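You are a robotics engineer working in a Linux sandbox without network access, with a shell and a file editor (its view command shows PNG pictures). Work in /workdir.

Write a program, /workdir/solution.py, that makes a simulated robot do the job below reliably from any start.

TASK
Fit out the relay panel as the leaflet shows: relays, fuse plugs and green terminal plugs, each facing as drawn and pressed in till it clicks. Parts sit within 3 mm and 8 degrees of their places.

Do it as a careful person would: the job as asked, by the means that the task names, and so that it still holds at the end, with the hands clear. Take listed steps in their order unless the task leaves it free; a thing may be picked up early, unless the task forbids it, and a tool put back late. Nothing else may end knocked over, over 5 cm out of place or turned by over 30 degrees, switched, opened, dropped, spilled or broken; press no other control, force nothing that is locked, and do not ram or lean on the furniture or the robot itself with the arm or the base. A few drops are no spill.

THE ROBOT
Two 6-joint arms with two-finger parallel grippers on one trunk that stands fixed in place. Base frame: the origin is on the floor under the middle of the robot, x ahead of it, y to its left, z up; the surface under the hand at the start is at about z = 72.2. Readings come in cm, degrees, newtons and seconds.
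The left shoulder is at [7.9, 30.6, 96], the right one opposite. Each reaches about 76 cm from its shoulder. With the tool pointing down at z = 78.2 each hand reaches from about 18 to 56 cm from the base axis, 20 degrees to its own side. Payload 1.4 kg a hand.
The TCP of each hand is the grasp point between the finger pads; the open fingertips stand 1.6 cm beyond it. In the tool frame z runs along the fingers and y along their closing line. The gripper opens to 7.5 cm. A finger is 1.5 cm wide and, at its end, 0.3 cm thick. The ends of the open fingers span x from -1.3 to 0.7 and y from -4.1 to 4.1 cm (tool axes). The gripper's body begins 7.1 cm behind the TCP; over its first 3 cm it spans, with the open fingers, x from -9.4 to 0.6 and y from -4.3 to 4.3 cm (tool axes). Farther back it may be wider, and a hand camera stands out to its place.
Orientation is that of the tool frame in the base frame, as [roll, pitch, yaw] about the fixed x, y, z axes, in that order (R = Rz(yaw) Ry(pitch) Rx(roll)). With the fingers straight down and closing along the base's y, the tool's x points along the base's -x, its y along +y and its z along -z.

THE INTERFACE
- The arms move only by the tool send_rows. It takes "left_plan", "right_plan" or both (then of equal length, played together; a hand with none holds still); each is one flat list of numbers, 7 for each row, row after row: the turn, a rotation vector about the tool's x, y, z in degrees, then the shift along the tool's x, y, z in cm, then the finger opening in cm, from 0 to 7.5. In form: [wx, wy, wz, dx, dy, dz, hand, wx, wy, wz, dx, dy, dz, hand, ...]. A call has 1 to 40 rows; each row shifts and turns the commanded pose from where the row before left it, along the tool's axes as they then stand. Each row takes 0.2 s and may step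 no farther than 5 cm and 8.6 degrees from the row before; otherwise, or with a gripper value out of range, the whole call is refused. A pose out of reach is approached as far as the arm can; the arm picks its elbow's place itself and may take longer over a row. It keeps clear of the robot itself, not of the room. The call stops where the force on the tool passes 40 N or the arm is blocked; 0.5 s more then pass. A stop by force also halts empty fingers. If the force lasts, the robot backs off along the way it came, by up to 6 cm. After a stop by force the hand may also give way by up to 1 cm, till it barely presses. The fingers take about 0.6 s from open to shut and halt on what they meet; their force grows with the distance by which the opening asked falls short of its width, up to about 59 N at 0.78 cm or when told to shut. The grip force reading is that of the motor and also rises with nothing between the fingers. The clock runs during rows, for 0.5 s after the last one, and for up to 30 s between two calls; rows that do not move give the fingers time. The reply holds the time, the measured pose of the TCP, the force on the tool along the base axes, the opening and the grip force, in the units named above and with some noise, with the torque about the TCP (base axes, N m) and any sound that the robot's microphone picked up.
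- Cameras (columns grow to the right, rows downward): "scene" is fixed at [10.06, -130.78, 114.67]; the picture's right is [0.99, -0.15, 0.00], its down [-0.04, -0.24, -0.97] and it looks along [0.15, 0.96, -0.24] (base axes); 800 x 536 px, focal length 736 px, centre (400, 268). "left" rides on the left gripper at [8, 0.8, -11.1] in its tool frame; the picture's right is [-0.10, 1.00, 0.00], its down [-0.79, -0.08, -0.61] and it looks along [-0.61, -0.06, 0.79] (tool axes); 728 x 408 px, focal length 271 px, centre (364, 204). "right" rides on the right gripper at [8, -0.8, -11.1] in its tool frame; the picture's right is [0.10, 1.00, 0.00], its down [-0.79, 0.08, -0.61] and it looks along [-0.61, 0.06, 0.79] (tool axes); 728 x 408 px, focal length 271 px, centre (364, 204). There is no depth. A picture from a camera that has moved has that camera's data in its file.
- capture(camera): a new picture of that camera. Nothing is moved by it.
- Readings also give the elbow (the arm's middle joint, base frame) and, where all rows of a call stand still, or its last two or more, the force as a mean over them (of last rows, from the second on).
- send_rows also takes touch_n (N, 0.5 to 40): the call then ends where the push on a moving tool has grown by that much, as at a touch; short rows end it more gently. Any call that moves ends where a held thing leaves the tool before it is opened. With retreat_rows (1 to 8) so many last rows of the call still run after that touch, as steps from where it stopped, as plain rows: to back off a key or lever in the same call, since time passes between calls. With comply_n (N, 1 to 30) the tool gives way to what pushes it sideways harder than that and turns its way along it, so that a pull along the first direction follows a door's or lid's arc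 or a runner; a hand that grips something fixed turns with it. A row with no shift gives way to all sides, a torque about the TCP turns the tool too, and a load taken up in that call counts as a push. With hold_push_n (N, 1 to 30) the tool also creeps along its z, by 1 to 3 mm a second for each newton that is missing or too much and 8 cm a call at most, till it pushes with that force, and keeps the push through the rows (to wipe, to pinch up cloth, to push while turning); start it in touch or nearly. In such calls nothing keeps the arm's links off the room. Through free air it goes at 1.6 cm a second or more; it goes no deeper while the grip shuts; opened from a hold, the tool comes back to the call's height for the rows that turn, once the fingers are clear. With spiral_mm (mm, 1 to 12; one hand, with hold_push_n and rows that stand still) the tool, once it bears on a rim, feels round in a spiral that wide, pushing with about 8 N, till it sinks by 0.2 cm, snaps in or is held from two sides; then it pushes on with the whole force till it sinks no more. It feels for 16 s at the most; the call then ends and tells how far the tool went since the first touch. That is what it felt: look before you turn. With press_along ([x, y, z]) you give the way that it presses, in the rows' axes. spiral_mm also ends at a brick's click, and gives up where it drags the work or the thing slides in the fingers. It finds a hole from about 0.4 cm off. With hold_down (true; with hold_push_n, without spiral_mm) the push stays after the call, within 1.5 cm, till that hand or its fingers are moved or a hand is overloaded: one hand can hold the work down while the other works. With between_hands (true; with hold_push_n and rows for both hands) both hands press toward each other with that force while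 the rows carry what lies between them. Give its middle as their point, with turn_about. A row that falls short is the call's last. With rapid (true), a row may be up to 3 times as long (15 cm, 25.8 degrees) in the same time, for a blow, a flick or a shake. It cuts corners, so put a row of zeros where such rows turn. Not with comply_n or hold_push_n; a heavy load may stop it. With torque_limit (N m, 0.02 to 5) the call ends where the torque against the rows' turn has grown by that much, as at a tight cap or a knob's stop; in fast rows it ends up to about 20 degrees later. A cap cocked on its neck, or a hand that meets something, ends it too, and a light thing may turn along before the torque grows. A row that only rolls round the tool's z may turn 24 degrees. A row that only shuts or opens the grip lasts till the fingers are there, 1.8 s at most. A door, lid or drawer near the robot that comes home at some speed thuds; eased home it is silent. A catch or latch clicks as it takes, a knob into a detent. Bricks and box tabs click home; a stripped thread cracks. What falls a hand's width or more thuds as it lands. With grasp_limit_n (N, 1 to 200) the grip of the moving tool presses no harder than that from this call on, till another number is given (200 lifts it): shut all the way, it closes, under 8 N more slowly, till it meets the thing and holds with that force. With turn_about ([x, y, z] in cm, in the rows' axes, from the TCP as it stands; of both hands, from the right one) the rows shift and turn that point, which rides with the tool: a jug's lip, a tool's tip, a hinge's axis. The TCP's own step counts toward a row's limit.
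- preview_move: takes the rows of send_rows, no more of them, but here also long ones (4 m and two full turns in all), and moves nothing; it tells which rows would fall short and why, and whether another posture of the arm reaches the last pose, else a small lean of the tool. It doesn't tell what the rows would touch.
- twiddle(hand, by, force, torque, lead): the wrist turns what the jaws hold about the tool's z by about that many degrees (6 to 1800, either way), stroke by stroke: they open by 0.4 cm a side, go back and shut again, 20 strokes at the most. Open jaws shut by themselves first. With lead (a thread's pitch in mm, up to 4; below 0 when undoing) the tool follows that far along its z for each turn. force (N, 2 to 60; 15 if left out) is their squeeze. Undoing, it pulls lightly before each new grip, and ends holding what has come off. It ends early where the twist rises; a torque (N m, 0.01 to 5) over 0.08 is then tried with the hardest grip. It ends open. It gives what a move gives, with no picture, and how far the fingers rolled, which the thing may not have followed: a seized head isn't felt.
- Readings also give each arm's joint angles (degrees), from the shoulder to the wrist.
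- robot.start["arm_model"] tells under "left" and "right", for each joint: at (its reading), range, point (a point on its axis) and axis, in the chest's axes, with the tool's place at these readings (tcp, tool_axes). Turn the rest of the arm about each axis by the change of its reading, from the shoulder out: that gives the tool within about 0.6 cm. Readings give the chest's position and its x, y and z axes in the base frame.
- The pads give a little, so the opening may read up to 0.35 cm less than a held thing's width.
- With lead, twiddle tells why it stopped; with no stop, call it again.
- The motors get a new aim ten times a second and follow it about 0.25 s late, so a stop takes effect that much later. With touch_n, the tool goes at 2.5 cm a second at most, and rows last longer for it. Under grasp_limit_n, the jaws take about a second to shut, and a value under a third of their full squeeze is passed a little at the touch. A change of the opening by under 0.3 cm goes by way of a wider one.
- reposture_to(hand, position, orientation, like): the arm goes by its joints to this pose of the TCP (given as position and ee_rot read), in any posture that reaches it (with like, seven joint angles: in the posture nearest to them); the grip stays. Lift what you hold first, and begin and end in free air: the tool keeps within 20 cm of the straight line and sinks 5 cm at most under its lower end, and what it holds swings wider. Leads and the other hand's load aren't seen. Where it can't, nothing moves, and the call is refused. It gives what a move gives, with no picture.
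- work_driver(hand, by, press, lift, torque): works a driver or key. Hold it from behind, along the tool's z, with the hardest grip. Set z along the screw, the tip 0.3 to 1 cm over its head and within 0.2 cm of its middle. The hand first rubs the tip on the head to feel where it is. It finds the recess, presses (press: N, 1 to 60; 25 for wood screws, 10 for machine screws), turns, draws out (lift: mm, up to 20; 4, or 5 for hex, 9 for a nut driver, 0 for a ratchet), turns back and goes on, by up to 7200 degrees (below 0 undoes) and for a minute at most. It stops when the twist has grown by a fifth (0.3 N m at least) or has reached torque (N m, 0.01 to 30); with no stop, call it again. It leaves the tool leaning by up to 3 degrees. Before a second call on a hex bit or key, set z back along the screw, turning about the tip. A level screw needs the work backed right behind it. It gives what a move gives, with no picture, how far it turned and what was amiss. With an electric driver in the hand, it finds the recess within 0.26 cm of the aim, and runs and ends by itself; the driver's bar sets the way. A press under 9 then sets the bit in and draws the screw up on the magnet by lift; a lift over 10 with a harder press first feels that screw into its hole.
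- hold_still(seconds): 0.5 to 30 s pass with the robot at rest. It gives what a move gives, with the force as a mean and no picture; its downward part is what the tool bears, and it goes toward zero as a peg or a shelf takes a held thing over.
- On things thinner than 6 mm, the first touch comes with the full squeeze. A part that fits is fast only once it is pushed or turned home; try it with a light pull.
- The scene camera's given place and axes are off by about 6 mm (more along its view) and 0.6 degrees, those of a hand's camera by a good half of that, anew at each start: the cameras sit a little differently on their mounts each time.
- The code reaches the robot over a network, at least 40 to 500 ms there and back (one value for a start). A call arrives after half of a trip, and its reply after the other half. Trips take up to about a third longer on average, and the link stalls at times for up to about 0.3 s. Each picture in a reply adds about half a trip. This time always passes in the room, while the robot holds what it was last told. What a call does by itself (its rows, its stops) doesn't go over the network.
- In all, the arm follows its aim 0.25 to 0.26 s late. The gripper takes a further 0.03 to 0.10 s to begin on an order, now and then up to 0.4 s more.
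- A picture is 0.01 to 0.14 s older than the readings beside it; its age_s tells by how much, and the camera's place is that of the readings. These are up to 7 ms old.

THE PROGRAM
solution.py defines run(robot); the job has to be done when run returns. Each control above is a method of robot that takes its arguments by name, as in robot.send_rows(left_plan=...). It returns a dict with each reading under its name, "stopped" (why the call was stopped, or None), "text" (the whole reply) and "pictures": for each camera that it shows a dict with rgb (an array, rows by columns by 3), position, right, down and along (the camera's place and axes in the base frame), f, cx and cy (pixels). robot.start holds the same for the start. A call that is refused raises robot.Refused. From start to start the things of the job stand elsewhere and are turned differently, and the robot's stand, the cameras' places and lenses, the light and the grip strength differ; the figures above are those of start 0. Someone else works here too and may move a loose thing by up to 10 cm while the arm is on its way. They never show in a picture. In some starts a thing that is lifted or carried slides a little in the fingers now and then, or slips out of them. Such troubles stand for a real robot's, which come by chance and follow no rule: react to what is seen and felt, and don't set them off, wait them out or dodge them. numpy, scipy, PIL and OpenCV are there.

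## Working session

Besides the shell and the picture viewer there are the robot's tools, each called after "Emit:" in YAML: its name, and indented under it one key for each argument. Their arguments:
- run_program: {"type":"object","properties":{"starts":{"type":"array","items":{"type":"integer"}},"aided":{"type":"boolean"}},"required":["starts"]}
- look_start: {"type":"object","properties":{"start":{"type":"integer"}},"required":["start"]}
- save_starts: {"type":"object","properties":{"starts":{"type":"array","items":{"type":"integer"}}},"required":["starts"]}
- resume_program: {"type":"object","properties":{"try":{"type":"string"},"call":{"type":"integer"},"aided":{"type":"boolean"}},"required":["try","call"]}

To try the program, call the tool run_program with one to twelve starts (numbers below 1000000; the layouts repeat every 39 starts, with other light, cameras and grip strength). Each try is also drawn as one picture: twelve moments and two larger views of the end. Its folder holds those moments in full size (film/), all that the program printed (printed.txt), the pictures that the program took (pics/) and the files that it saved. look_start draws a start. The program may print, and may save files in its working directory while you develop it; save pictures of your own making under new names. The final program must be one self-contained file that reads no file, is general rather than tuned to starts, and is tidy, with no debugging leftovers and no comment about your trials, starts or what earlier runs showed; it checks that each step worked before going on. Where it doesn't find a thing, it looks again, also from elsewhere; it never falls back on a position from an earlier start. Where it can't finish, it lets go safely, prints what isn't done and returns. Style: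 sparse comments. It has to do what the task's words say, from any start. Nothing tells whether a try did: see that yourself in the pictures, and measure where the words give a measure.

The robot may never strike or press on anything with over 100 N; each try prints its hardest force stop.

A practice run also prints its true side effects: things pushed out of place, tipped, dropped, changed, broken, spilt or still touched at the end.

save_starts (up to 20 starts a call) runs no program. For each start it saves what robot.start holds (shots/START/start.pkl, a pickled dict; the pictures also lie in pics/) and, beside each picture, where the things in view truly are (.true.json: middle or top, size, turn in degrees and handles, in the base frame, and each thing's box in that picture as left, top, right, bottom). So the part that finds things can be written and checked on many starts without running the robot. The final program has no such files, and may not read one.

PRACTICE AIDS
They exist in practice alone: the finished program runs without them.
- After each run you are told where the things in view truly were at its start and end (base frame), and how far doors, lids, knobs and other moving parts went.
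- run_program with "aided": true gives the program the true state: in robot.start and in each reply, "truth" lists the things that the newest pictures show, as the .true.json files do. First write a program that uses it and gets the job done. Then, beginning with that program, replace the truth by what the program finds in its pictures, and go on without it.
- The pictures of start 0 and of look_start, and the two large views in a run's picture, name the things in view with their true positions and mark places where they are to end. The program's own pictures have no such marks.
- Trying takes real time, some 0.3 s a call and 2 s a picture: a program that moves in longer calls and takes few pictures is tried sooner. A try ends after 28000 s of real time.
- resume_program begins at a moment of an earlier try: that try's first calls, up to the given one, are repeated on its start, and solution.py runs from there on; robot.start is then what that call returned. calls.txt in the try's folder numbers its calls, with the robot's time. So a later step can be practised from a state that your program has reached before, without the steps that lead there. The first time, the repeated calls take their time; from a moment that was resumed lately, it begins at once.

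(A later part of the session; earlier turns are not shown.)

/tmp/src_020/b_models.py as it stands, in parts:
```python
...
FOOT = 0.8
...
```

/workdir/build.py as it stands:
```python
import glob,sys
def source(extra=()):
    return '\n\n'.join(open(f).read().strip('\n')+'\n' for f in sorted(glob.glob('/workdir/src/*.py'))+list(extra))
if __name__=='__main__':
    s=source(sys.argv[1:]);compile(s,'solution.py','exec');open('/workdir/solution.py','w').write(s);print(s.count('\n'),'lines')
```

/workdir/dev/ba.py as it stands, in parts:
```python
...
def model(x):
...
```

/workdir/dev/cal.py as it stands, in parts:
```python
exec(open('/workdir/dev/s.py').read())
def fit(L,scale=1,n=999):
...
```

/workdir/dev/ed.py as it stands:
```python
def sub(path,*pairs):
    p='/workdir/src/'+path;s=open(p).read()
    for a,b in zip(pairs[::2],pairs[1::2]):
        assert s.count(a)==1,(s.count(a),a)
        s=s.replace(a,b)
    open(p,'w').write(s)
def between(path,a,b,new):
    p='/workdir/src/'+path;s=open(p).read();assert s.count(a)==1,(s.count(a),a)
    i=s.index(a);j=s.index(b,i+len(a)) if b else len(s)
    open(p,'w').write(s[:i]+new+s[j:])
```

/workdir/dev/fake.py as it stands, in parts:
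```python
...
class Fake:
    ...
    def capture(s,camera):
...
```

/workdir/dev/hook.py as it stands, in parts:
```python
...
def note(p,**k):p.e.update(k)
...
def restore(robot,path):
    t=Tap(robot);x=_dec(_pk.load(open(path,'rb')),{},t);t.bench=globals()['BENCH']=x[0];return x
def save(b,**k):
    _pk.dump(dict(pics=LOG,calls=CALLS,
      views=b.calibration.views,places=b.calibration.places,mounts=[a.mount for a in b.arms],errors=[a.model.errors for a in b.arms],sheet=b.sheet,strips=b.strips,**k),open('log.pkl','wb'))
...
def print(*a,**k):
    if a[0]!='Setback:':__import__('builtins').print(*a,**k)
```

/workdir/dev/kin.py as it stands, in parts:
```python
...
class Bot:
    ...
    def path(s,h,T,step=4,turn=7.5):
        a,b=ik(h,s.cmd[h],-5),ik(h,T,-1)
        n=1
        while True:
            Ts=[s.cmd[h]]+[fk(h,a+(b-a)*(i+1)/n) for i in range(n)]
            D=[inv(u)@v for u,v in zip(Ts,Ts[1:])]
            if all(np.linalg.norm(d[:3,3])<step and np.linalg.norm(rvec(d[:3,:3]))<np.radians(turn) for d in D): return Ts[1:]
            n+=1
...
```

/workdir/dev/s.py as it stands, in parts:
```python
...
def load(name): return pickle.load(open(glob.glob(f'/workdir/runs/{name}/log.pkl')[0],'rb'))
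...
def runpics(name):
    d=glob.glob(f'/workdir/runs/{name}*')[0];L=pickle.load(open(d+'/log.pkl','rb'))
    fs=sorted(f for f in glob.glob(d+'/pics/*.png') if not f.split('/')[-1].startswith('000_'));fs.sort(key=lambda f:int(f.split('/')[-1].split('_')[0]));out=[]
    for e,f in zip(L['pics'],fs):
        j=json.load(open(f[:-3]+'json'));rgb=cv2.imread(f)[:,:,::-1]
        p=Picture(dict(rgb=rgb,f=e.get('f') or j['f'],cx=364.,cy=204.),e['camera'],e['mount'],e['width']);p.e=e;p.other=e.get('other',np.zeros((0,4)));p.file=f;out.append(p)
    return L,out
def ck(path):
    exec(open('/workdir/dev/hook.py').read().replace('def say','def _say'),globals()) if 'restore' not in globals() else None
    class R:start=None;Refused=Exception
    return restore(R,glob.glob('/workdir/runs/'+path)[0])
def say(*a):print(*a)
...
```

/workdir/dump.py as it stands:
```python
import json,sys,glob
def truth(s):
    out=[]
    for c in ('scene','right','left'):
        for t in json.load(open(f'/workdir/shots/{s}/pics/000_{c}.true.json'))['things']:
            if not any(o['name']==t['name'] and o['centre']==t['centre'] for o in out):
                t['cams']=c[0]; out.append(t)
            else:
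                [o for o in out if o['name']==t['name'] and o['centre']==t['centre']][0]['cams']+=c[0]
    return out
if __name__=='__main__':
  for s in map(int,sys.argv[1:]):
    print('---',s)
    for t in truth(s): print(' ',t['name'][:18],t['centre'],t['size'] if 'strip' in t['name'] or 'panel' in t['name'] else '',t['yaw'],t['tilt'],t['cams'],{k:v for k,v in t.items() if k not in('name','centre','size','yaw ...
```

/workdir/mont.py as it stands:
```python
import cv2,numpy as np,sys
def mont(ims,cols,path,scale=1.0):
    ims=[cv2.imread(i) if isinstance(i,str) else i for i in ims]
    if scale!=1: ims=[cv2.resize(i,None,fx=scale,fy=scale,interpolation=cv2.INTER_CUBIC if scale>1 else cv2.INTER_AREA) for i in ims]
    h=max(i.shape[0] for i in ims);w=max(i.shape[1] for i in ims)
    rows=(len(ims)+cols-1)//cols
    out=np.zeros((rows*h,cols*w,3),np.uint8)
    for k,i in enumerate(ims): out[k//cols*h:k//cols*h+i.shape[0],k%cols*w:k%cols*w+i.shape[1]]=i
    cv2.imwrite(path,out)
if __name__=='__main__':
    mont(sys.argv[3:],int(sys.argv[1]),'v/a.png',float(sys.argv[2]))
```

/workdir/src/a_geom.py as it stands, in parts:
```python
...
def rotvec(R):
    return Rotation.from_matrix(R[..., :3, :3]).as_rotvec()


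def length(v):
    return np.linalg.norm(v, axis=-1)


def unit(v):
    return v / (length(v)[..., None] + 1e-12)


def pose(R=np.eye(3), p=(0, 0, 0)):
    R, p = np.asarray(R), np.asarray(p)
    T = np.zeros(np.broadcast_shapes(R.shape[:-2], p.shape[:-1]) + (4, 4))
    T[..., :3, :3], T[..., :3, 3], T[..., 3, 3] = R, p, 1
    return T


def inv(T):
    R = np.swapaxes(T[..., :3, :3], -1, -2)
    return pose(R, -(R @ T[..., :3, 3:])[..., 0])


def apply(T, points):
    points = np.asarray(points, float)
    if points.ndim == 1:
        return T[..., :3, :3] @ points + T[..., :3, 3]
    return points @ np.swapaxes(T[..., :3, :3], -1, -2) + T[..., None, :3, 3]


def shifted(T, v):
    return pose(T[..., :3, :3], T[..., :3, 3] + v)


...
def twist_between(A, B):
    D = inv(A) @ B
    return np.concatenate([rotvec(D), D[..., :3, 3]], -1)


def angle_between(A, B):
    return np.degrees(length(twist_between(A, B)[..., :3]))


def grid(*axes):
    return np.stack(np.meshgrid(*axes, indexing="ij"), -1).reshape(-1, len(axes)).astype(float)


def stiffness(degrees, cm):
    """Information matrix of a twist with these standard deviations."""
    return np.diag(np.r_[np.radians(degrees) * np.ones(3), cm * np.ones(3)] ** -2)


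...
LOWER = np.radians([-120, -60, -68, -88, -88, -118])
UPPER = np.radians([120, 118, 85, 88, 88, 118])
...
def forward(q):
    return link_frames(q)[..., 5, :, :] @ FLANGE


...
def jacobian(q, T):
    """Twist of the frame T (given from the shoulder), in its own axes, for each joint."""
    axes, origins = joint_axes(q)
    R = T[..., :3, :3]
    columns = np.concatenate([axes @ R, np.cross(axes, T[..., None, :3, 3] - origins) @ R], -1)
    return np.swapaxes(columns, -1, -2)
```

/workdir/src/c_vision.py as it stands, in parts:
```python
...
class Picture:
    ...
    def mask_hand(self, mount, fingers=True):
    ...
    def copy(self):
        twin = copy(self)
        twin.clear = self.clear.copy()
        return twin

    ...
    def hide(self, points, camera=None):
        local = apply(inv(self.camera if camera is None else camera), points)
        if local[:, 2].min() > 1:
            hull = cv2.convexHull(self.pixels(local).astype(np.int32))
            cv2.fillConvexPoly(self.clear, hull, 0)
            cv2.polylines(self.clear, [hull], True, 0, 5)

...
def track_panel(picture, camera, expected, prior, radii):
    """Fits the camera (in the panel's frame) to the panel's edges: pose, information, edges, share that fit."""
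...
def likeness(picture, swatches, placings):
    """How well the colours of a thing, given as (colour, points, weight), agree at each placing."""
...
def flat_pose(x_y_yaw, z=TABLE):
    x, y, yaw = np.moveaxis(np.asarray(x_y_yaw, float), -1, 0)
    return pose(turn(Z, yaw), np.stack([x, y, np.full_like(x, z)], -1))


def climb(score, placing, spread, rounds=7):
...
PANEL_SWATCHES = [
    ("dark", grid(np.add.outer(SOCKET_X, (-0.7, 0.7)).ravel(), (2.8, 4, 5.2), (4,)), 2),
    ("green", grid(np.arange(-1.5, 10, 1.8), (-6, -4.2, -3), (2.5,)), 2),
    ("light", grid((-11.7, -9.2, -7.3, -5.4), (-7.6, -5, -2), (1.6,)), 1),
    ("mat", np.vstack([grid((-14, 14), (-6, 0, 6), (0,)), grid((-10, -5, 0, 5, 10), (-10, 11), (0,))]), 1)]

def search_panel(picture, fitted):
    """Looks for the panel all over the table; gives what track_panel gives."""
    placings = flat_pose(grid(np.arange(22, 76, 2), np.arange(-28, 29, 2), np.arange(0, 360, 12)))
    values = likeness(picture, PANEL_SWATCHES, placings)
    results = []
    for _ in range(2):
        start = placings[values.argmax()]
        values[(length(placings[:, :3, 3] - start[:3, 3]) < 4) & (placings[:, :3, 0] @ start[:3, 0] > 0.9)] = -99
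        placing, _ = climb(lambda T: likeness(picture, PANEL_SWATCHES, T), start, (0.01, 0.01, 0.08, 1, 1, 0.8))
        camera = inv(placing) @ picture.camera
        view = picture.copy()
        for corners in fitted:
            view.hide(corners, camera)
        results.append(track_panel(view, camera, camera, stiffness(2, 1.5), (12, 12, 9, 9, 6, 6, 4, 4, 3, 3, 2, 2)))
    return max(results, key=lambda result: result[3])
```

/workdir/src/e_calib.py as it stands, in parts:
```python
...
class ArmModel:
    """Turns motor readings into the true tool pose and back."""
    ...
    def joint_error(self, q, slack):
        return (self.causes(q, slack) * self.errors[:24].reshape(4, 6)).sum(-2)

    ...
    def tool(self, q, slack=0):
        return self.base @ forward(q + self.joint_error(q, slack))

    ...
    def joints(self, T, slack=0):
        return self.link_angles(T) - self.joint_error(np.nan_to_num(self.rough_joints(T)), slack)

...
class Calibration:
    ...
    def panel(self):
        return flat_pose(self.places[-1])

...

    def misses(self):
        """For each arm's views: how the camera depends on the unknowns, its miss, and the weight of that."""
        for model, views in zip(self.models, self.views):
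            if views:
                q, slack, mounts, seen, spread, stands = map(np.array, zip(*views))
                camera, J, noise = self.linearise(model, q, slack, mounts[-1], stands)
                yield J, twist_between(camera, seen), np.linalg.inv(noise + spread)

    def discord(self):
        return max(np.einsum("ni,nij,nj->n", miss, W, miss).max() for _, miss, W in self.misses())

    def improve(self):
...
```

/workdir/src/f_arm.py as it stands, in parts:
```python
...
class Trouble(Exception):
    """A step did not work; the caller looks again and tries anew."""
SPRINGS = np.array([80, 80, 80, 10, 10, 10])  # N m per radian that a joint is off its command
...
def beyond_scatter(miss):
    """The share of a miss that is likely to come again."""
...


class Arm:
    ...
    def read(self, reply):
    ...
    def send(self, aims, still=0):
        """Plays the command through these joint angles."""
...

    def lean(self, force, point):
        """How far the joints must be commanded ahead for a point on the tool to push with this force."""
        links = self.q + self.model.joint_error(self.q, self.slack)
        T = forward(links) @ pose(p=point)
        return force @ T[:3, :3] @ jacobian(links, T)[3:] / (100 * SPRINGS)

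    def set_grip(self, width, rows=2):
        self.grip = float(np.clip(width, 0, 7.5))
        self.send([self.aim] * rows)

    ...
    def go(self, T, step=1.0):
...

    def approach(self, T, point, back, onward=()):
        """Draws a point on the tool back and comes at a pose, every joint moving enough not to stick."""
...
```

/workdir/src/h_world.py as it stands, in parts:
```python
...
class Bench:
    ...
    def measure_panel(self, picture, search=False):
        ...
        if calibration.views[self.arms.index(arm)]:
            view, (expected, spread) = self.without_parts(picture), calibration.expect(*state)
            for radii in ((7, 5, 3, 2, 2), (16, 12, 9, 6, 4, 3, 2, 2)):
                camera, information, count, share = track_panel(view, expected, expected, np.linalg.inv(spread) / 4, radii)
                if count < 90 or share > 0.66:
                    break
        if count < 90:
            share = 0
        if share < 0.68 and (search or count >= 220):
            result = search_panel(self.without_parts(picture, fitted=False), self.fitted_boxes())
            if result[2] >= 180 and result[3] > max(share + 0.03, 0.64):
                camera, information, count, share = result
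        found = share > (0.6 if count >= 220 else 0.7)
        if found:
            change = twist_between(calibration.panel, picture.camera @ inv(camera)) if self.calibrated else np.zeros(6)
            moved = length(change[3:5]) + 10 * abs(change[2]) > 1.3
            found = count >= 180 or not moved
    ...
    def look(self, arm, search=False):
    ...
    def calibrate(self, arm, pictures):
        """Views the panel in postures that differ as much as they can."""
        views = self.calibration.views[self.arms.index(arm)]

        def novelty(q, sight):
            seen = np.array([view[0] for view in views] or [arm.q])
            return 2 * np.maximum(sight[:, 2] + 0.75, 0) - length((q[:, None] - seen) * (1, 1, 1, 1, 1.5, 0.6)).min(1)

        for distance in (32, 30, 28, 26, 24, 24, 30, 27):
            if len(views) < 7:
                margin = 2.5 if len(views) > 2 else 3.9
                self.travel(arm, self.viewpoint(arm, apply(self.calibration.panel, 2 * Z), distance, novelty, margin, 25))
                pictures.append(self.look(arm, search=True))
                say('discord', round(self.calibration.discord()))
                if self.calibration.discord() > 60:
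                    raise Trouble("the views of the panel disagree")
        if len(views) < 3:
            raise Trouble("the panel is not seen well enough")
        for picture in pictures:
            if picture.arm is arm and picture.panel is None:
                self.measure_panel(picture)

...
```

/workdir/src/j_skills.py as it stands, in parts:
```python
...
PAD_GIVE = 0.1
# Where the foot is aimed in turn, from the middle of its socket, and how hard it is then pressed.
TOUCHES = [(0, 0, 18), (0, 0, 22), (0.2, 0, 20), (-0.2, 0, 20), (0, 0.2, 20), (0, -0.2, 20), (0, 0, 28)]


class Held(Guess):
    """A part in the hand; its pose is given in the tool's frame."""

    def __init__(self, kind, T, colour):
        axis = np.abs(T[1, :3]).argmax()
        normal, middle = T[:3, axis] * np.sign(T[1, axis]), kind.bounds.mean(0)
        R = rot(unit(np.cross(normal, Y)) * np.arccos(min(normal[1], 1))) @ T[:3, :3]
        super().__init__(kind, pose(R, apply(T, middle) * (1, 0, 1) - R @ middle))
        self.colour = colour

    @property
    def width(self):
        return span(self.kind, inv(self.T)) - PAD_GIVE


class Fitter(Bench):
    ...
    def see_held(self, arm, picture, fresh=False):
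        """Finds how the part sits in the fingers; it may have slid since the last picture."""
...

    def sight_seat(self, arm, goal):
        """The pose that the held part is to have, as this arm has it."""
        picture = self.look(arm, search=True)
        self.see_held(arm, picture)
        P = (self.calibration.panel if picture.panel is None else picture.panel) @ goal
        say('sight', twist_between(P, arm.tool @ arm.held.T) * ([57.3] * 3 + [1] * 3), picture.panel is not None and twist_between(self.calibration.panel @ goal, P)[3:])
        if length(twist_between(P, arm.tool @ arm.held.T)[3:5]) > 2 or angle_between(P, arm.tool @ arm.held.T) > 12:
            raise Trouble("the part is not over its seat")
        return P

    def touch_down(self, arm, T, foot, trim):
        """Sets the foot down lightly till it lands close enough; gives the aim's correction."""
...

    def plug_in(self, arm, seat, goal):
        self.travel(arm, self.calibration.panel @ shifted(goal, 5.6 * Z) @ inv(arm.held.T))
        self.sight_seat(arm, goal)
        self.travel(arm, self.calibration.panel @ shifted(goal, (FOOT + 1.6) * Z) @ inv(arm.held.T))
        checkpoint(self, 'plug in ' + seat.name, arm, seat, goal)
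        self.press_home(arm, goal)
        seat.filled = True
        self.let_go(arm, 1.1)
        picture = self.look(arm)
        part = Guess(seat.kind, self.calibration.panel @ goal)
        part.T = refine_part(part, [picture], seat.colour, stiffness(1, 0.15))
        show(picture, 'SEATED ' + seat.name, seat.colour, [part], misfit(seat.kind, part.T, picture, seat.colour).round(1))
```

View /workdir/v/a.png

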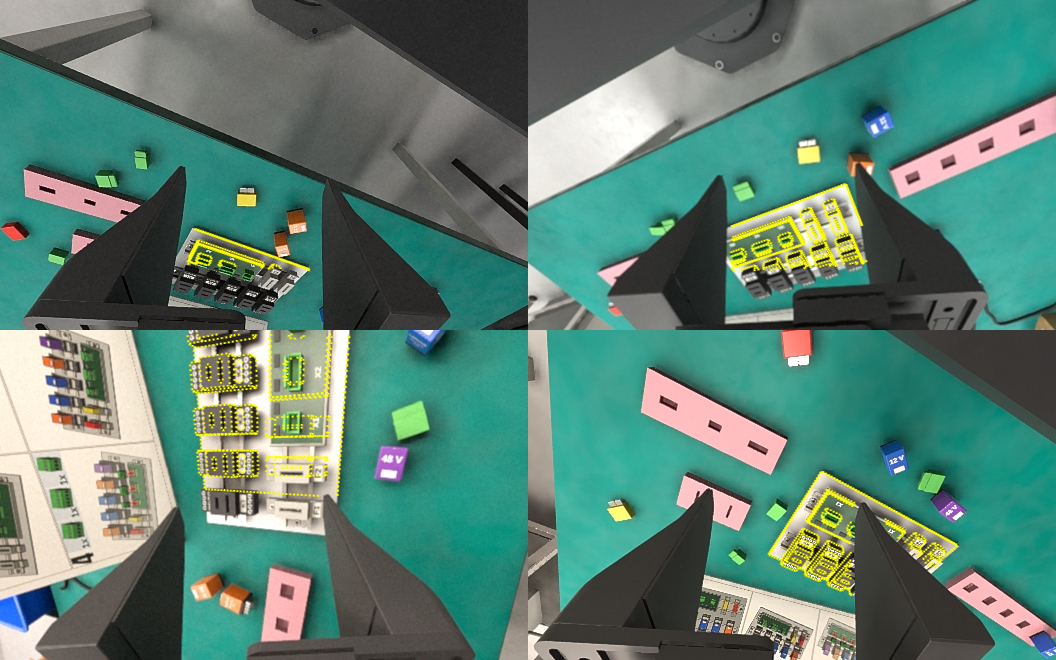

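```bash
cd /workdir && export OPENBLAS_NUM_THREADS=1 && cp src/c_vision.py /tmp/c_old.py && cat > /tmp/e.py <<'E'
import sys;sys.path[:0]=['/workdir/dev']
from ed import *
between('c_vision.py','def search_panel',None,'''def search_panel(picture, fitted):
    """Looks for the panel all over the table; gives what track_panel gives."""
    def tracked(camera, radii):
        view = picture.copy()
        for corners in fitted:
            view.hide(corners, camera)
        return track_panel(view, camera, camera, stiffness(2, 1.5), radii)

    def merit(result):
        placing = picture.camera @ inv(result[0])
        return result[3] + 0.03 * likeness(picture, PANEL_SWATCHES, placing) - 5 * (1 - placing[2, 2])

    placings = flat_pose(grid(np.arange(22, 76, 2), np.arange(-28, 29, 2), np.arange(0, 360, 12)))
    values = likeness(picture, PANEL_SWATCHES, placings)
    results = []
    for _ in range(2):
        start = placings[values.argmax()]
        values[(length(placings[:, :3, 3] - start[:3, 3]) < 4) & (placings[:, :3, 0] @ start[:3, 0] > 0.9)] = -99
        placing, _ = climb(lambda T: likeness(picture, PANEL_SWATCHES, T), start, (0.01, 0.01, 0.08, 1, 1, 0.8))
        results.append(tracked(inv(placing) @ picture.camera, (12, 12, 9, 9, 6, 6, 4, 4, 3, 3, 2, 2)))
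    camera = max(results, key=merit)[0]  # the row of sockets also matches one socket off
    results += [tracked(shifted(camera, step * X), (9, 6, 6, 4, 4, 3, 3, 2, 2)) for step in (-4.3, 4.3)]
    return max(results, key=merit)
''')
sub('h_world.py','if share < 0.68 and (search or count >= 220):','if share < (0.68 if self.calibrated else 0.8) and (search or count >= 220):',
'''        for distance in (32, 30, 28, 26, 24, 24, 30, 27):''','''        for distance in (32, 30, 28, 26, 24, 24, 30, 27, 29, 25):''',
'''                if self.calibration.discord() > 60:
                    raise Trouble("the views of the panel disagree")
        if len(views) < 3:''','''                while len(views) > 1 and self.calibration.discord() > 60:
                    self.calibration.forget_oldest(arm.model)
        if len(views) < 4:''')
sub('e_calib.py','''    def misses(self):''','''    def forget_oldest(self, model):
        del self.views[self.models.index(model)][0]
        for _ in range(5):
            self.improve()

    def misses(self):''')
E
python3 /tmp/e.py; cat > /tmp/t.py <<'E'
exec(open('/workdir/dev/s.py').read())
new=search_panel;s=open('/tmp/c_old.py').read();exec(s[s.index('def search_panel'):]);old=search_panel
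for n in (40,48,52,56,66):
    L,P=runpics(f'021_start{n}');out=[]
    for i,p in enumerate(P[:24]):
        k=int(p.e['h']=='right');m=ArmModel((6,30-60*k,96));M=L['mounts'][k];p.mask_hand(M);p.camera=m.tool(p.e['q'])@M;m.errors=L['errors'][k]
        true=inv(flat_pose(L['places'][0]))@m.tool(p.e['q'],p.e['slack'])@M;r=[]
        for f in (old,new):
            c,_,cnt,sh=f(p,[]);ok=length((c@inv(true))[:3,3])<1
            r.append('-' if cnt<180 or sh<(.64 if cnt>=220 else .7) else '+' if ok else 'X%d:%.2f'%(i,sh))
        out.append(''.join(r))
    print(n,*out)
E
python3 /tmp/t.py
```

```text
40 -- -- ++ ++ ++ -- -- ++ ++ -- ++ ++ -- ++ X14:0.70+ ++ -- ++ -- ++ ++ ++ ++ ++
48 -- ++ ++ -- -- ++ ++ ++ ++ -- ++ ++ ++ ++ -- -- ++ -- ++ -- ++ ++ ++ -X23:0.65
52 ++ ++ X2:0.82X2:0.82 -- ++ -- ++ ++ ++ -- ++ ++ ++ ++ -- -X15:0.73 -X16:0.72 -- ++ ++ ++ ++ ++ X23:0.72+
56 ++ ++ ++ -- ++ -- ++ ++ ++ -- ++ ++ ++ ++ -X14:0.72 ++ -- -- ++ ++ ++ ++ ++ --
66 ++ ++ ++ -- ++ ++ ++ ++ ++ -- ++ ++ ++ -- -X14:0.74 -- +X16:0.71 -- ++ ++ ++ ++ ++ ++
```

```bash
cd /workdir && grep -E "ck plug|touch|press|STOP|sight" runs/021_start48/say.txt | sed 's/^\[[0-9]* c\([0-9]*\) [0-9]*\]/\1/; s/  */ /g' | head -60 | cut -c1-130
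```

```text
68 sight [-0.96 0.27 -0.56 0.05 -0.48 5.06] [-0.04 0.15 0.13]
69 ck plug in K1
70 sight [-1.05 0.02 -0.27 0.11 -0.37 2.02] [-0.18 0.04 -0.07]
71 touch [-0.07 0.03 -0.28] 
72 press 14 [ 1. -1.4 17. ] [51.74 12.6 75.27]
73 press 18.0 [-1.7 0.8 21.4] [51.58 12.61 75.06]
76 sight [-0.64 1.43 0.03 -0.5 -0.33 1.56] [0.1 0.06 0.09]
77 touch [-0.16 0.03 -0.45] 
78 touch [-0.11 0.04 -0.45] 
79 press 14 [-0.5 -0.4 16.3] [51.76 12.4 75.25]
80 press 22.0 [-1.4 -0.3 22.8] [51.33 12.43 74.77]
83 sight [-0.5 0.5 -0.65 -0.08 -0.34 1.75] [0.01 0.06 0.07]
84 touch [ 0.03 0.09 -0.48] 
85 press 14 [-2.4 1.3 16.4] [51.8 12.22 75.24]
86 press 20.0 [-1.8 0.8 22.2] [51.52 12.34 74.88]
89 sight [-0.73 1.06 -0.23 -0.18 -0.26 1.61] [0.09 0.02 0.06]
90 touch [-0.05 -0.01 -0.44] 
91 press 14 [-1.1 0.5 16.3] [51.7 12.43 75.23]
92 press 20.0 [ 0.2 0.1 21.1] [51.38 12.57 74.85]
95 sight [-0.81 0.88 -0.37 -0.39 -0.4 1.86] [0.1 0.01 0.05]
96 touch [ 0.12 -0. -0.52] 
97 touch [-0.14 0.07 -0.52] 
98 touch [ 0.08 -0.07 -0.56] 
99 press 14 [ 1.5 -1. 15.6] [52.03 12.22 74.89]
100 press 20.0 [-2.3 0.8 19.1] snap [51.86 12.21 74.38]
117 sight [-0.64 0.12 -0.51 0.4 -0.54 5.13] [-0.19 0.04 -0.11]
118 ck plug in K2
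119 sight [-0.83 0.38 -0.66 -0.02 -0.36 1.73] [-0.1 0.08 -0.03]
120 touch [-0.57 -0.03 -0.24] 
121 touch [-0.19 0.1 -0.29] 
122 touch [-0.08 -0.07 -0.34] 
123 press 14 [-2.1 0.3 15.4] snap [52.12 7.9 74.79]
160 sight [-0.61 -0.59 0.17 0.2 -0.31 5.16] [-0.08 -0. 0.01]
161 ck plug in K5
162 sight [-0.65 -0.63 0.02 0.23 -0.39 1.82] [ 0.06 0. -0.02]
163 touch [-0.33 -0.01 -0.32] 
164 touch [ 0.03 0.02 -0.39] 
165 press 14 [ 3. 0.3 17.3] snap [52.42 -5.67 74.86]
193 sight [-0.59 -0.51 0.24 0.24 -0.33 4.98] [-0.09 -0.12 -0.12]
194 ck plug in K3
195 sight [-0.7 -0.67 0.17 0.3 -0.37 1.58] [-0.09 -0.09 -0.02]
196 touch [ 0.1 -0.14 -0.26] 
197 touch [-0. -0.16 -0.29] 
198 touch [-0.04 -0.21 -0.29] 
199 touch [ 0.11 -0.03 -0.29] 
200 press 14 [ 0. 1.2 18.6] [52.03 3.48 75.46]
201 press 18.0 [-2. -1.1 21.7] [51.84 3.38 75.26]
204 sight [-0.65 -0.97 0.47 -0.11 -0.32 1.44] [0.11 0.16 0.09]
205 touch [-0.03 0.27 -0.39] 
206 touch [-0.08 -0.01 -0.47] 
207 press 14 [ 0.2 2.2 19.4] [52.1 3.31 75.41]
208 STOP {'stopped': 'stopped in row 5 (right hand): the arm was blocked; the commanded pose is now the measured one', 'clock': 37
209 TROUBLE stopped in row 5 (right hand): the arm was blocked; the commanded pose is now the measured one carry_on plug_in:2055 p
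212 sight [-0.38 -0.26 0.18 0.04 -0.34 5.11] [-0.05 0.05 0.05]
213 ck plug in K3
214 sight [-1.15 -0.92 0.28 0.22 -0.53 1.43] [ 0.12 0.03 -0.02]
215 touch [-0. 0.05 -0.27] 
216 press 14 [-1.9 0.4 18.4] [52.06 3.39 75.44]
217 press 18.0 [-4. -1.8 20.9] [51.93 3.32 75.33]
220 sight [-0.29 -0.75 0.37 0.15 -0.21 1.51] [-0.01 0.07 0.04]
```

```bash
cd /workdir && export OPENBLAS_NUM_THREADS=1 && cat > dev/touch.py <<'E'
exec(open('/workdir/dev/s.py').read())
import re
def nums(s):return np.array([float(x) for x in re.findall(r'-?\d+\.?\d*',s)])
def insertions(run):
    L=load(run);C={c['n']:c for c in L['calls']};cur=None;out=[]
    for l in open(glob.glob(f'/workdir/runs/{run}/say.txt')[0]):
        m=re.match(r'\[(\d+) c(\d+) \d+\] (.*)',l)
        if not m:continue
        pic,n,t=int(m[1]),int(m[2]),m[3]
        if t.startswith('ck plug in'):cur=dict(run=run,seat=t.split()[-1],tries=[],n=n);out.append(cur);k=-1
        elif cur and t.startswith('sight'):
            k+=1;e=L['pics'][pic];miss=None;nt=0
            if k==0:cur.update(h=e['h'],tool=e['camera']@inv(e['mount']),pic=pic,panel=flat_pose(L['places'][-1]))
        elif cur and t.startswith('touch'):
            miss=nums(t.split(']')[0]);nt+=1
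            if 'snap' in t:cur['tries'].append(dict(k=k,miss=miss,snap=0,z=0,nt=nt,pic=pic,n=n))
        elif cur and t.startswith('press') and miss is not None:
            v=nums(t)
            if not cur['tries'] or cur['tries'][-1]['k']!=k:cur['tries'].append(dict(k=k,miss=miss,snap=None,z=v[-1],nt=nt,pic=pic,n=n))
            if 'snap' in t:cur['tries'][-1]['snap']=v[0]
        elif t.startswith(('SEATED','TROUBLE')):cur=None
    return out
if __name__=='__main__':
  for run in sys.argv[1:]:
    print(run)
    for i in insertions(run):
        if 'tool' not in i:continue
        R=i['tool'][:3,:3];b=unit(R[:,1]*(1,1,0));a=np.cross(Z,b);tilt=np.degrees(np.arcsin(R[2,0]));s=''
        for t in i['tries']:
            d=t['miss']+i['panel'][:3,:3]@np.r_[TOUCHES[t['k']][:2],0]
            s+=' (%.0f,%.0f,%.0f)%s'%(100*d@a,100*d@b,100*d[2],'-' if t['snap'] is None else '=%.0f'%t['snap'])
        print(' ',i['seat'],i['h'][0],'t%.0f'%tilt,'cam%.0f'%np.degrees(np.arctan2(a[1],a[0])),s)
E
python3 dev/touch.py 021_start{40,48,52,56,66}
```

```text
021_start40
  K1 l t-41 cam178 
  K1 l t-41 cam178 
  K4 l t-48 cam178 
  K4 l t-48 cam178 
  K5 r t-48 cam178 
  K5 r t-48 cam178 
  K5 r t-48 cam178 
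  K5 r t-42 cam178 
  K5 r t-48 cam178 
  K5 r t-48 cam178 
  K5 r t-48 cam178 
  K5 r t-48 cam178 
  K5 r t-48 cam178 
  K5 r t-48 cam178 
  K5 r t-48 cam178 
  K5 r t-48 cam178 
  K5 r t-48 cam178 
  F2 l t-30 cam178  (-2,0,-17)=14
  F1 l t-21 cam178  (-2,-18,-15)- (7,-5,-25)=14
  X3 l t-43 cam178  (4,-7,-77)=14
  X1 l t-30 cam178  (16,2,-73)- (25,11,-91)=14
  X2 l t-37 cam178  (11,2,-46)=14
021_start48
  K1 l t-29 cam-178  (7,3,-28)- (11,4,-45)- (-3,-11,-48)- (5,19,-44)- (-28,-7,-56)=20
  K2 l t-21 cam-179  (8,-7,-34)=14
  K5 r t10 cam92  (2,3,-39)=14
  K3 r t-36 cam-178  (-11,-3,-29)- (8,-1,-47)-
  K3 r t-36 cam-178  (-0,5,-27)- (3,13,-36)-
  K3 r t-36 cam-178  (9,-1,-30)- (8,9,-33)-
  K3 l t-21 cam-179  (-7,-10,-43)=18
  K4 l t-30 cam-178  (-8,-4,-37)=14
  F2 l t1 cam-178  (-1,1,-31)=14
  F1 l t1 cam-177  (-14,-1,-41)=14
  X2 r t-12 cam-88  (-5,-5,-67)=14
  X3 r t0 cam-88  (-8,-5,3)=14
  X1 l t-12 cam92  (-5,-5,-37)=14
021_start52
  K3 r t13 cam-88  (-5,-1,-35)=18
  K1 l t-11 cam-177  (-8,-12,-32)=14
  K2 l t-11 cam92  (-10,-9,-8)=14
  K5 r t-21 cam92  (6,5,-40)=18
  K4 l t-30 cam93  (4,2,-28)=18
  F2 r t1 cam-178  (10,9,-16)=14
  X2 r t0 cam-88  (-7,4,-57)=14
  X3 r t0 cam-88  (-10,-4,-55)=14
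  X1 l t-11 cam92  (-1,-3,-71)=14
021_start56
  K1 l t0 cam93  (5,3,-30)=18
  K4 l t-19 cam-177  (4,8,-62)-
  K5 r t21 cam93  (-1,3,-44)=18
  K2 l t-11 cam-178  (2,-4,-37)=18
  F1 l t0 cam-177  (-0,10,-15)=14
  F2 l t1 cam-178  (2,4,-20)=14
  X2 l t-11 cam93  (-6,7,-59)=14
  X1 l t1 cam92  (1,-1,-46)=14
  X3 l t-21 cam92  (-5,-4,-67)=14
021_start66
  K4 r t-12 cam-177  (-11,0,-33)=14
  K2 l t-12 cam-176  (3,-6,-22)=14
  K3 l t-12 cam-177  (0,-2,-44)=14
  K5 l t-30 cam94  (3,-10,-22)- (10,12,-26)- (-17,14,-47)=14
  F1 l t0 cam-176  (1,0,-25)=14
  F2 l t0 cam-177  (2,12,-3)- (-13,0,-18)=14
```

```bash
cd /workdir && grep -n "FOOT\b" src/b_models.py | head -4; grep -E "ck plug|touch|press|STOP|SEAT" runs/021_start40/say.txt | sed 's/^\[[0-9]* c\([0-9]*\) [0-9]*\]/\1/; s/  */ /g; s/the commanded pose is now the measured one//' | head -14 | cut -c1-150; cat > dev/x1.py <<'E'
def run(robot):
    job,arm,seat,goal=restore(robot,CK)
    def obs(tag):
        r=robot.capture(camera=arm.name)
        p=job.look(arm);T0=arm.held.T.copy();job.see_held(arm,p)
        P=p.panel@goal if p.panel is not None else job.calibration.panel@goal
        T=arm.tool@arm.held.T;d=inv(P)@T
        tr=min([t for t in r['truth'] if 'relay' in t['name'] and 'panel' not in t['name']],key=lambda t:length(np.array(t['centre'])-T[:3,3]))
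        pn=[t for t in r['truth'] if 'panel' in t['name']][0]
        print(tag,'vis foot',apply(d,-FOOT*Z),'rot',np.degrees(rotvec(d)).round(1),'read',apply(inv(P0)@arm.tool@H0,-FOOT*Z),'hand',np.degrees(rotvec(arm.held.T@inv(H0)))[1].round(1),apply(arm.held.T,-FOOT*Z)-apply(H0,-FOOT*Z),'true',tr['centre'],tr['tilt'],pn['centre'],pn['tilt'],'lead %.1f'%length((forward(arm.aim)-forward(arm.q))[:3,3]),arm.heard)
    P0=job.sight_seat(arm,goal);H0=arm.held.T.copy();foot=apply(H0,-FOOT*Z);arm.heard=''
    obs('hover')
    job.touch_down(arm,P0@pose(p=(0,0,FOOT))@inv(H0),foot,np.zeros(3));obs('touch')
    rest=arm.aim
    for fs in ((2,4),(6,8),(10,12),(13,14),(15,16)):
        arm.send([rest+arm.lean(-f*Z,foot) for f in fs],1);obs(fs[-1])
    arm.send([(arm.aim+arm.q)/2,arm.q],1);obs('relax');save(job)
E
echo "CK='/workdir/runs/021_start48/ck194.pkl'" > /tmp/ck.py; python3 build.py dev/hook.py /tmp/ck.py dev/x1.py
```

```text
8:FOOT = 0.8
56:        self.bounds = np.array([[-size[0] / 2, -size[1] / 2, -FOOT], [size[0] / 2, size[1] / 2, size[2]]])
81:    box(METAL, 0, 0.7, -0.7, 0.02, -FOOT, 0.02), box(METAL, 0, 0.5, 0.7, 0.02, -FOOT, 0.02)])
83:    box(BODY, 0, 0.65, 0, 1.5, 0, 2.4), box(METAL, 0, 0.02, 0, 1.11, -FOOT, 0)])
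70 ck plug in K1
72 touch [ 0.01 -0.1 -0.17] 
73 STOP {'stopped': 'stopped in row 6 (left hand): the arm was blocked; ', 'clock': 140.2, "left joints allow a turn about the tool's z of": [130.0, -
74 TROUBLE stopped in row 6 (left hand): the arm was blocked;  carry_on plug_in:2055 press_home press send
78 ck plug in K1
80 touch [-0.01 -0.19 -0.19] 
81 touch [ 0.2 -0.15 -0.23] 
82 touch [ 0.07 -0.02 -0.28] 
83 STOP {'stopped': 'stopped in row 6 (left hand): the arm was blocked; ', 'clock': 155.7, "left joints allow a turn about the tool's z of": [130.0, -
88 SEATED K1 orange snug 0.90 2.3
118 ck plug in K4
120 touch [ 0.13 0.1 -0.15] 
121 touch [ 0.15 0.16 -0.16] 
122 touch [ 0.22 0.04 -0.19] 
2248 lines
```

Emit:
resume_program:
  try: "021_start48"
  call: 194
  aided: true

```text
start 48: the program ran to its end; ended at 368 s after 26 calls; force stops 0; side effects: rp relay2 is still touched; picture: runs/022_start48/film.png
truly, at the start (base frame, cm): relay panel middle [49.5, 2.0, 74.2], turned -90.0 degrees; orange relay middle [62.2, 17.7, 74.4], turned -80.0 degrees; blue relay middle [41.8, 44.7, 75.1], turned -85.0 degrees; blue relay middle [32.9, 20.9, 74.4], turned 8.0 degrees; orange relay middle [37.8, 17.2, 74.4], turned 153.0 degrees; purple relay middle [56.9, 25.1, 74.4], turned 78.0 degrees; red fuse plug middle [49.7, -37.6, 72.8], turned -4.0 degrees; yellow fuse plug middle [33.8, 11.2, 72.8], turned -16.0 degrees; three way terminal plug middle [36.5, -16.8, 73.0], turned 162.0 degrees; five way terminal plug middle [35.6, -0.2, 73.0], turned 88.0 degrees; four way terminal plug middle [36.6, -14.3, 73.0], turned 82.0 degrees; plug strip middle [42.5, -24.5, 72.9], turned -90.0 degrees; fuse strip middle [53.5, -21.5, 72.9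], turned -90.0 degrees; relay strip middle [42.7, 34.3, 72.9], turned -85.0 degrees; leaflet middle [74.3, -7.8, 85.5], turned -103.0 degrees
truly, at the end (base frame, cm): relay panel middle [49.5, 2.0, 74.2], turned -90.0 degrees; orange relay middle [53.5, 11.0, 77.7], turned -90.0 degrees; blue relay middle [53.5, 6.6, 77.7], turned -90.0 degrees; blue relay middle [52.8, 2.4, 78.4], turned -89.0 degrees; orange relay middle [37.8, 17.2, 74.4], turned 153.0 degrees; purple relay middle [53.5, -7.0, 77.7], turned -90.0 degrees; red fuse plug middle [49.7, -37.6, 72.8], turned -4.0 degrees; yellow fuse plug middle [33.8, 11.2, 72.8], turned -16.0 degrees; five way terminal plug middle [35.6, -0.2, 73.0], turned 88.0 degrees; leaflet middle [74.3, -7.8, 85.5], turned -103.0 degrees; fuse strip middle [53.5, -21.5, 72.9], turned -90.0 degrees; relay strip middle [42.7, 34.4, 72.9], turned -85.0 degrees; plug strip middle [42.5, -24.5, 72.9], turned -90.0 degrees; banana plug middle [76.2, 28.1, 72.6], turned -165.0 degrees; banana plug middle [74.9, 32.4, 72.6], turned -175.0 degrees
hover vis foot [ 0.3  -0.37  0.77] rot [-0.6 -0.6  0.2] read [ 0.32 -0.36  0.78] hand -0.0 [-0.01  0.    0.01] true [52.8, 1.7, 79.4] 1 [49.5, 2.0, 74.2] 0 lead 1.1 
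touch vis foot [-0.44 -0.35 -0.24] rot [-0.  -0.1  0.5] read [-0.14 -0.12 -0.25] hand -0.1 [-0.01  0.01  0.01] true [52.8, 2.4, 78.4] 0 [49.5, 2.0, 74.2] 0 lead 2.3 
4 vis foot [-0.45 -0.34 -0.24] rot [ 0.2 -0.1  0.5] read [-0.2  -0.21 -0.39] hand -0.2 [-0.01  0.01  0.01] true [52.8, 2.4, 78.4] 0 [49.5, 2.0, 74.2] 0 lead 4.9 
8 vis foot [-0.33 -0.38 -0.51] rot [-0.1 -0.1  0.6] read [-0.24 -0.3  -0.49] hand -0.3 [-0.02  0.01  0.01] true [52.8, 2.4, 78.4] 0 [49.5, 2.0, 74.2] 0 lead 7.6 
12 vis foot [-0.31 -0.45 -0.63] rot [-0.2 -0.2  0.7] read [-0.22 -0.37 -0.61] hand -0.3 [-0.02  0.01  0.  ] true [52.8, 2.4, 78.4] 0 [49.5, 2.0, 74.2] 0 lead 10.3 
14 vis foot [-0.3  -0.53 -0.7 ] rot [-0.4 -0.2  0.8] read [-0.21 -0.45 -0.68] hand -0.4 [-0.02  0.01  0.  ] true [52.8, 2.4, 78.4] 0 [49.5, 2.0, 74.2] 0 lead 11.5 
16 vis foot [-0.25 -0.62 -0.81] rot [-0.6 -0.4  0.9] read [-0.16 -0.55 -0.79] hand -0.4 [-0.02  0.01  0.  ] true [52.8, 2.4, 78.4] 0 [49.5, 2.0, 74.2] 0 lead 12.7 
relax vis foot [-0.47 -0.33 -0.23] rot [ 0.3 -0.1  0.7] read [-0.27 -0.2  -0.24] hand -0.5 [-0.02  0.01  0.01] true [52.8, 2.4, 78.4] 0 [49.5, 2.0, 74.2] 0 lead 0.7
```

```bash
cd /workdir && sed -n '/^def edge_terms/,/^def misfit/p; /^def review/,/^def resting_g/p; /^def fit_in_hand/,/^def finger_ag/p' src/d_parts.py; grep -E "c(17[0-9]|18[0-9]|19[0-5]) " runs/021_start48/say.txt | sed 's/  */ /g' | cut -c1-140; sed -n 76,105p src/b_models.py
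```

```text
def edge_terms(kind, T, picture, colour, radius, play):
    """Normal equations for a part's turn and shift; its outline may look swollen, and displaced by some pixels of play."""
    points, normals, inward, offset, sure = part_edges(kind, T, picture, colour, radius)
    slopes = picture.slopes(apply(inv(picture.camera) @ T, points), normals) @ picture.camera[:3, :3].T
    J = np.c_[np.cross((points - kind.centre) @ T[:3, :3].T, slopes), slopes, offset, inward, normals]
    H = J.T * (sure * np.where(inward, 1, 0.08)) @ J + np.diag([0] * 7 + [16, play ** -2, play ** -2])
    return H[:6, :7] - H[:6, 7:] @ np.linalg.solve(H[7:, 7:], H[7:, :7])


def refine_part(guess, pictures, colour, prior, radii=(5, 3, 2.5, 2, 1.5), start=None):
    """Fits a part to its edges, placed as in the last picture. The prior is in the axes that the cameras are given in."""
    kind, T = guess.kind, guess.T if start is None else start
    for radius in radii:
        terms = sum(edge_terms(kind, T, p, colour, radius, 0.01 if p is pictures[-1] else 1.5) for p in pictures)
        centre = apply(T, kind.centre)
        change = np.r_[rotvec(T[:3, :3] @ guess.T[:3, :3].T), centre - guess.centre]
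        step = np.linalg.solve(prior + terms[:, :6], terms[:, 6] - prior @ change)
        R = rot(step[:3]) @ T[:3, :3]
        T = pose(R, centre + step[3:] - R @ kind.centre)
    return T


def misfit(kind, T, picture, colour):
def review(guesses, picture, colour):
    return rank_guesses(match_outlines(picture, colour, guesses, guesses[0].centre, 1.2), picture, colour)


def resting_guesses(picture, colour, kinds, place, on_strip):
def fit_in_hand(guess, picture, colour, fresh):
    """Finds a part that may have slid or swung between the pads; all is given in the tool's frame."""
    kind, sight = guess.kind, unit((guess.centre - picture.camera[:3, 3]) * (1, 0, 1))
    shifts = grid(np.linspace(-1.1, 1.1, 37), np.linspace(-1.25, 1.25, 11)) @ (np.cross(Y, sight), sight)

    def best_shift(degrees):
        R = turn(Y, degrees)
        T = pose(R, guess.centre - R @ guess.centre) @ guess.T
        edges, bounded = agreement(kind, T, picture, colour, shifts)
        scores = edges + 0.5 * bounded - 0.05 * length(shifts) - 0.003 * abs(degrees)
        return Guess(kind, shifted(T, shifts[scores.argmax()]), -scores.max())

    def fit(prior, start, cost):
        T = refine_part(guess, [picture], colour, prior, (2.5, 2, 1.5, 1.5), start.T)
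        cost += 0.05 * length(apply(T, kind.centre) - guess.centre) + (angle_between(T, guess.T) / 70) ** 2
        return Guess(kind, T, cost - snugness(kind, T, picture, colour) - 0.5 * agreement(kind, T, picture, colour)[1][0])

    swung = sorted(map(best_shift, np.arange(-30, 31, 5)), key=cost_of)[:3]
    fits = [fit(FIRM, guess, 0.08 * fresh), fit(SLID, guess, 0.06), fit(SLID, best_shift(0), 0.06)]
    return min(fits + [fit(SWUNG, start, 0.14) for start in swung], key=cost_of).T


def finger_agreement(picture, tool, width, shifts):
[49 c170 21] SEATED K5 purple snug 0.88 0.5
[49 c170 21] ck pick
[50 c174 22] examine blue [('relay', 0, 1.4), ('relay', 0, 4.8)] snug 0.76 [31.08 21.62 74.54]
[51 c176 26] examine blue [('relay', 0, 1.1), ('relay', 4, 9.3)] snug 0.89 [30.94 21.65 74.48]
[51 c176 26] pick right 2.413297761418444 [-1. -0. -0.] [ 0. 0.62 -0.79] 4.4
[52 c180 27] review blue snug 0.91 [0.35 0.17 0.05]
[52 c188 27] reached [-0.02 0.04 -0.05] [0.18 0.43 0.67]
[52 c189 27] shut 2.06 2.1000000000048265 relay
[53 c191 27] held blue 0.75 [-0.17 -0.19 0.06] [-0.17 0.02 0.21] 2.06
[53 c191 27] next [ 2.3 1000. 4.3]
[54 c193 27] held blue 0.85 [-0.1 -0.12 -0.06] [0.01 0.01 0.02] 2.06
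[54 c193 27] sight [-0.59 -0.51 0.24 0.24 -0.33 4.98] [-0.09 -0.12 -0.12]
[54 c194 27] ck plug in K3
[55 c195 28] held blue 0.82 [-0.07 -0.06 -0.02] [0. 0. 0.01] 2.06
[55 c195 28] sight [-0.7 -0.67 0.17 0.3 -0.37 1.58] [-0.09 -0.09 -0.02]


RELAY = Kind("relay", (2.2, 2.8, 3.5), 0.15, [
    box(BODY, 0, 1.1, 0, 1.4, 0.3, 3.5), box(BLACK, 0, 1.08, 0, 1.38, 0.02, 0.3),
    box(WHITE, 0, 0.61, -0.86, 0.31, 3.52), box(PRINT, 0, 0.92, 0.5, 0.4, 3.5), box(PRINT, 0, 0.9, -1.4, FILM, 1.1, 2.9),
    box(METAL, 0, 0.7, -0.7, 0.02, -FOOT, 0.02), box(METAL, 0, 0.5, 0.7, 0.02, -FOOT, 0.02)])
FUSE = Kind("fuse plug", (1.3, 3.0, 2.4), 0.12, [
    box(BODY, 0, 0.65, 0, 1.5, 0, 2.4), box(METAL, 0, 0.02, 0, 1.11, -FOOT, 0)])
PLUGS = {ways: plug_kind(ways) for ways in (3, 4, 5)}
KINDS = {"orange": [RELAY], "blue": [RELAY], "purple": [RELAY], "red": [FUSE], "yellow": [FUSE],
         "green": list(PLUGS.values())}


def panel_shape():
    boxes = [box(PLATE, 0, 12.5, 0, 8.5, 0.63, 0.78),
             box(PLATE, 4, 6.7, -4.2, 2.9, 1.73, 2.38), box(BOARD, 4, 6.5, -4.2, 2.7, 2.38, 2.5)]
    for x in (-9, -4.5, 0, 4.5, 9):
        boxes += [box(BLACK, x, 1.37, 4, 3.57, 1.6, 3), box(BLACK, x, 1.4, 4, 1.7, 3, 4),
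                  box(WHITE, x, 1.02, 1.735, 0.375, 3),
                  box(HOLE, x, 1.05, 3.3, 0.22, 4), box(HOLE, x, 0.7, 4.7, 0.22, 4)]
    for x in (-9.2, -5.4):
        boxes += [box(PLATE, x, 0.87, -4.2, 3.17, 1.6, 2.7), box(PLATE, x, 0.9, -4.2, 1.8, 2.7, 3.7),
                  box(BLACK, x, 0.12, -4.2, 1.15, 3.7)]
    for x, ways in ((-0.6, 3), (3.7, 5), (8.3, 4)):
        boxes += [box(GREEN, x, ways * 0.254 + 0.2, -4.2, 0.61, 2.5, 3.62),
                  box(GREEN, x, ways * 0.254, -3.42, 0.08, 3.62, 4)]
    return Shape(boxes, 0.45)


PANEL = panel_shape()
```

```bash
cd /workdir && export OPENBLAS_NUM_THREADS=1 && grep -c "sight.*False" runs/021_*/say.txt | tr '\n' ' '; cat > /tmp/e.py <<'E'
import sys;sys.path[:0]=['/workdir/dev']
from ed import *
between('f_arm.py','    def lean(','    def set_grip','''    def pressing(self, rest, force, point):
        """The command that presses a point on the tool down; aslant if it would else lie so far off as to count as blocked."""
        links = self.q + self.model.joint_error(self.q, self.slack)
        T, here = forward(links) @ pose(p=point), forward(self.q)[:3, 3]
        give = T[:3, :3] @ jacobian(links, T)[3:] / (100 * SPRINGS)
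        away = unit((here - forward(self.q - Z @ give)[:3, 3]) * (1, 1, 0))
        for share, slant in product(np.linspace(1, 0.5, 11), np.linspace(0, 0.36, 10)):
            aim = np.clip(rest + share * force * (slant * away - Z) @ give, LOWER - 0.02, UPPER + 0.02)
            if length(forward(aim)[:3, 3] - here) < 14:
                break
        return aim

''')
between('j_skills.py','# Where the foot is aimed','\n\nclass Held','''# Where the foot is aimed in turn, from the middle of its socket, and how hard it is then pressed.
TOUCHES = [(0, 0, 20), (0, 0, 22), (0, 0, 24), (0, 0.22, 22), (0, -0.22, 22), (0.22, 0, 22), (-0.22, 0, 22), (0, 0, 28)]
''')
sub('j_skills.py','''        self.colour = colour

    @property
    def width''','''        self.colour, self.error = colour, np.zeros(3)

    @property
    def foot(self):
        return apply(self.T, -FOOT * Z) + self.error

    @property
    def width''')
between('j_skills.py','    def sight_seat','    def plug_in','''    def sight_seat(self, arm, goal, known=None):
        """The pose that the held part is to have, as this arm has it."""
        picture = self.look(arm, search=True)
        self.see_held(arm, picture)
        P = self.calibration.panel @ goal if known is None else known
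        if picture.panel is not None:
            P = picture.panel @ goal
        note(picture, goal=goal, over=inv(P) @ arm.tool @ arm.held.T, error=arm.held.error)
        say('sight', twist_between(P, arm.tool @ arm.held.T) * ([57.3] * 3 + [1] * 3), picture.panel is not None and twist_between(self.calibration.panel @ goal, P)[3:])
        if length(twist_between(P, arm.tool @ arm.held.T)[3:5]) > 2 or angle_between(P, arm.tool @ arm.held.T) > 12:
            raise Trouble("the part is not over its seat")
        return P

    def touch_down(self, arm, goal, P, spot, trim):
        """Sets the foot down lightly till it is seen to land close enough; gives the miss and the aim's correction."""
        held, seen = arm.held, P
        for k in range(7):
            R = (P @ inv(held.T))[:3, :3]
            T = pose(R, apply(P, spot) - R @ held.foot + trim)
            arm.approach(T, held.foot, 1.5 * Z, [arm.model.joints(shifted(T, -0.45 * Z)) - arm.model.joints(T)])
            seen = self.sight_seat(arm, goal, seen)
            miss = apply(arm.tool, held.foot) - apply(seen, spot)
            say('touch', miss, arm.heard)
            trim = trim - beyond_scatter(miss * (1, 1, 0)) - Z * max(miss[2] + 0.1, 0)
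            if arm.clicked or length(miss[:2]) < 0.11 + 0.02 * k and miss[2] < 0.05 + 0.15 * k:
                break
        return miss, trim

    def press(self, arm, most):
        rest = arm.aim
        for forces in ((3, 6, 9, 12, 14), np.linspace(15, most, 4)):
            if not arm.clicked:
                arm.send([arm.pressing(rest, force, arm.held.foot) for force in forces], 1)
                say('press', forces[-1], arm.force, arm.heard, apply(arm.tool, arm.held.foot))
        arm.send([(arm.aim + arm.q) / 2, arm.q], 1)

    def press_home(self, arm, goal):
        held, trim, arm.heard = arm.held, np.zeros(3), ""
        for x, y, force in TOUCHES:
            P = self.sight_seat(arm, goal)
            fast = (inv(P) @ arm.tool @ shifted(held.T, held.error))[2, 3] < 0.2
            try:
                if not fast:
                    miss, trim = self.touch_down(arm, goal, P, (x, y, 0), trim)
                self.press(arm, force)
            except Trouble:
                if not arm.clicked:
                    raise
            if fast or arm.clicked:
                return
            # The foot stood on the rim, so its seeming height tells how far from the camera it truly is.
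            sight = unit(held.foot - arm.mount[:3, 3])
            farther = held.error @ sight - miss[2] / min(arm.tool[2, :3] @ sight, -0.25)
            held.error = sight * np.clip(farther, -0.6, 0.6)
            say('depth', farther)
            arm.go(shifted(arm.tool, 1.7 * Z))
        held.error = np.zeros(3)
        raise Trouble("it does not click in")

''')
E
python3 /tmp/e.py; for s in 56 66 52; do grep -E "TROUBLE|ck pick" runs/021_start$s/say.txt | grep -B1 -m2 TROUBLE | cut -c1-100; done
```

```text
runs/021_start40/say.txt:0 runs/021_start41/say.txt:0 runs/021_start48/say.txt:0 runs/021_start52/say.txt:0 runs/021_start56/say.txt:0 runs/021_start66/say.txt:0 [40 c121 18] ck pick
[41 c123 20] TROUBLE no way to grasp it pick:1877
--
[55 c179 32] ck pick
[56 c181 34] TROUBLE no way to grasp it pick:1877
[29 c81 11] ck pick
[30 c85 13] TROUBLE no way to grasp it pick:1877
--
[50 c175 21] ck pick
[51 c177 23] TROUBLE no way to grasp it pick:1877
[76 c277 35] ck pick
[78 c281 40] TROUBLE no way to grasp it pick:1877
[78 c281 40] ck pick
[80 c285 45] TROUBLE no way to grasp it pick:1877
```

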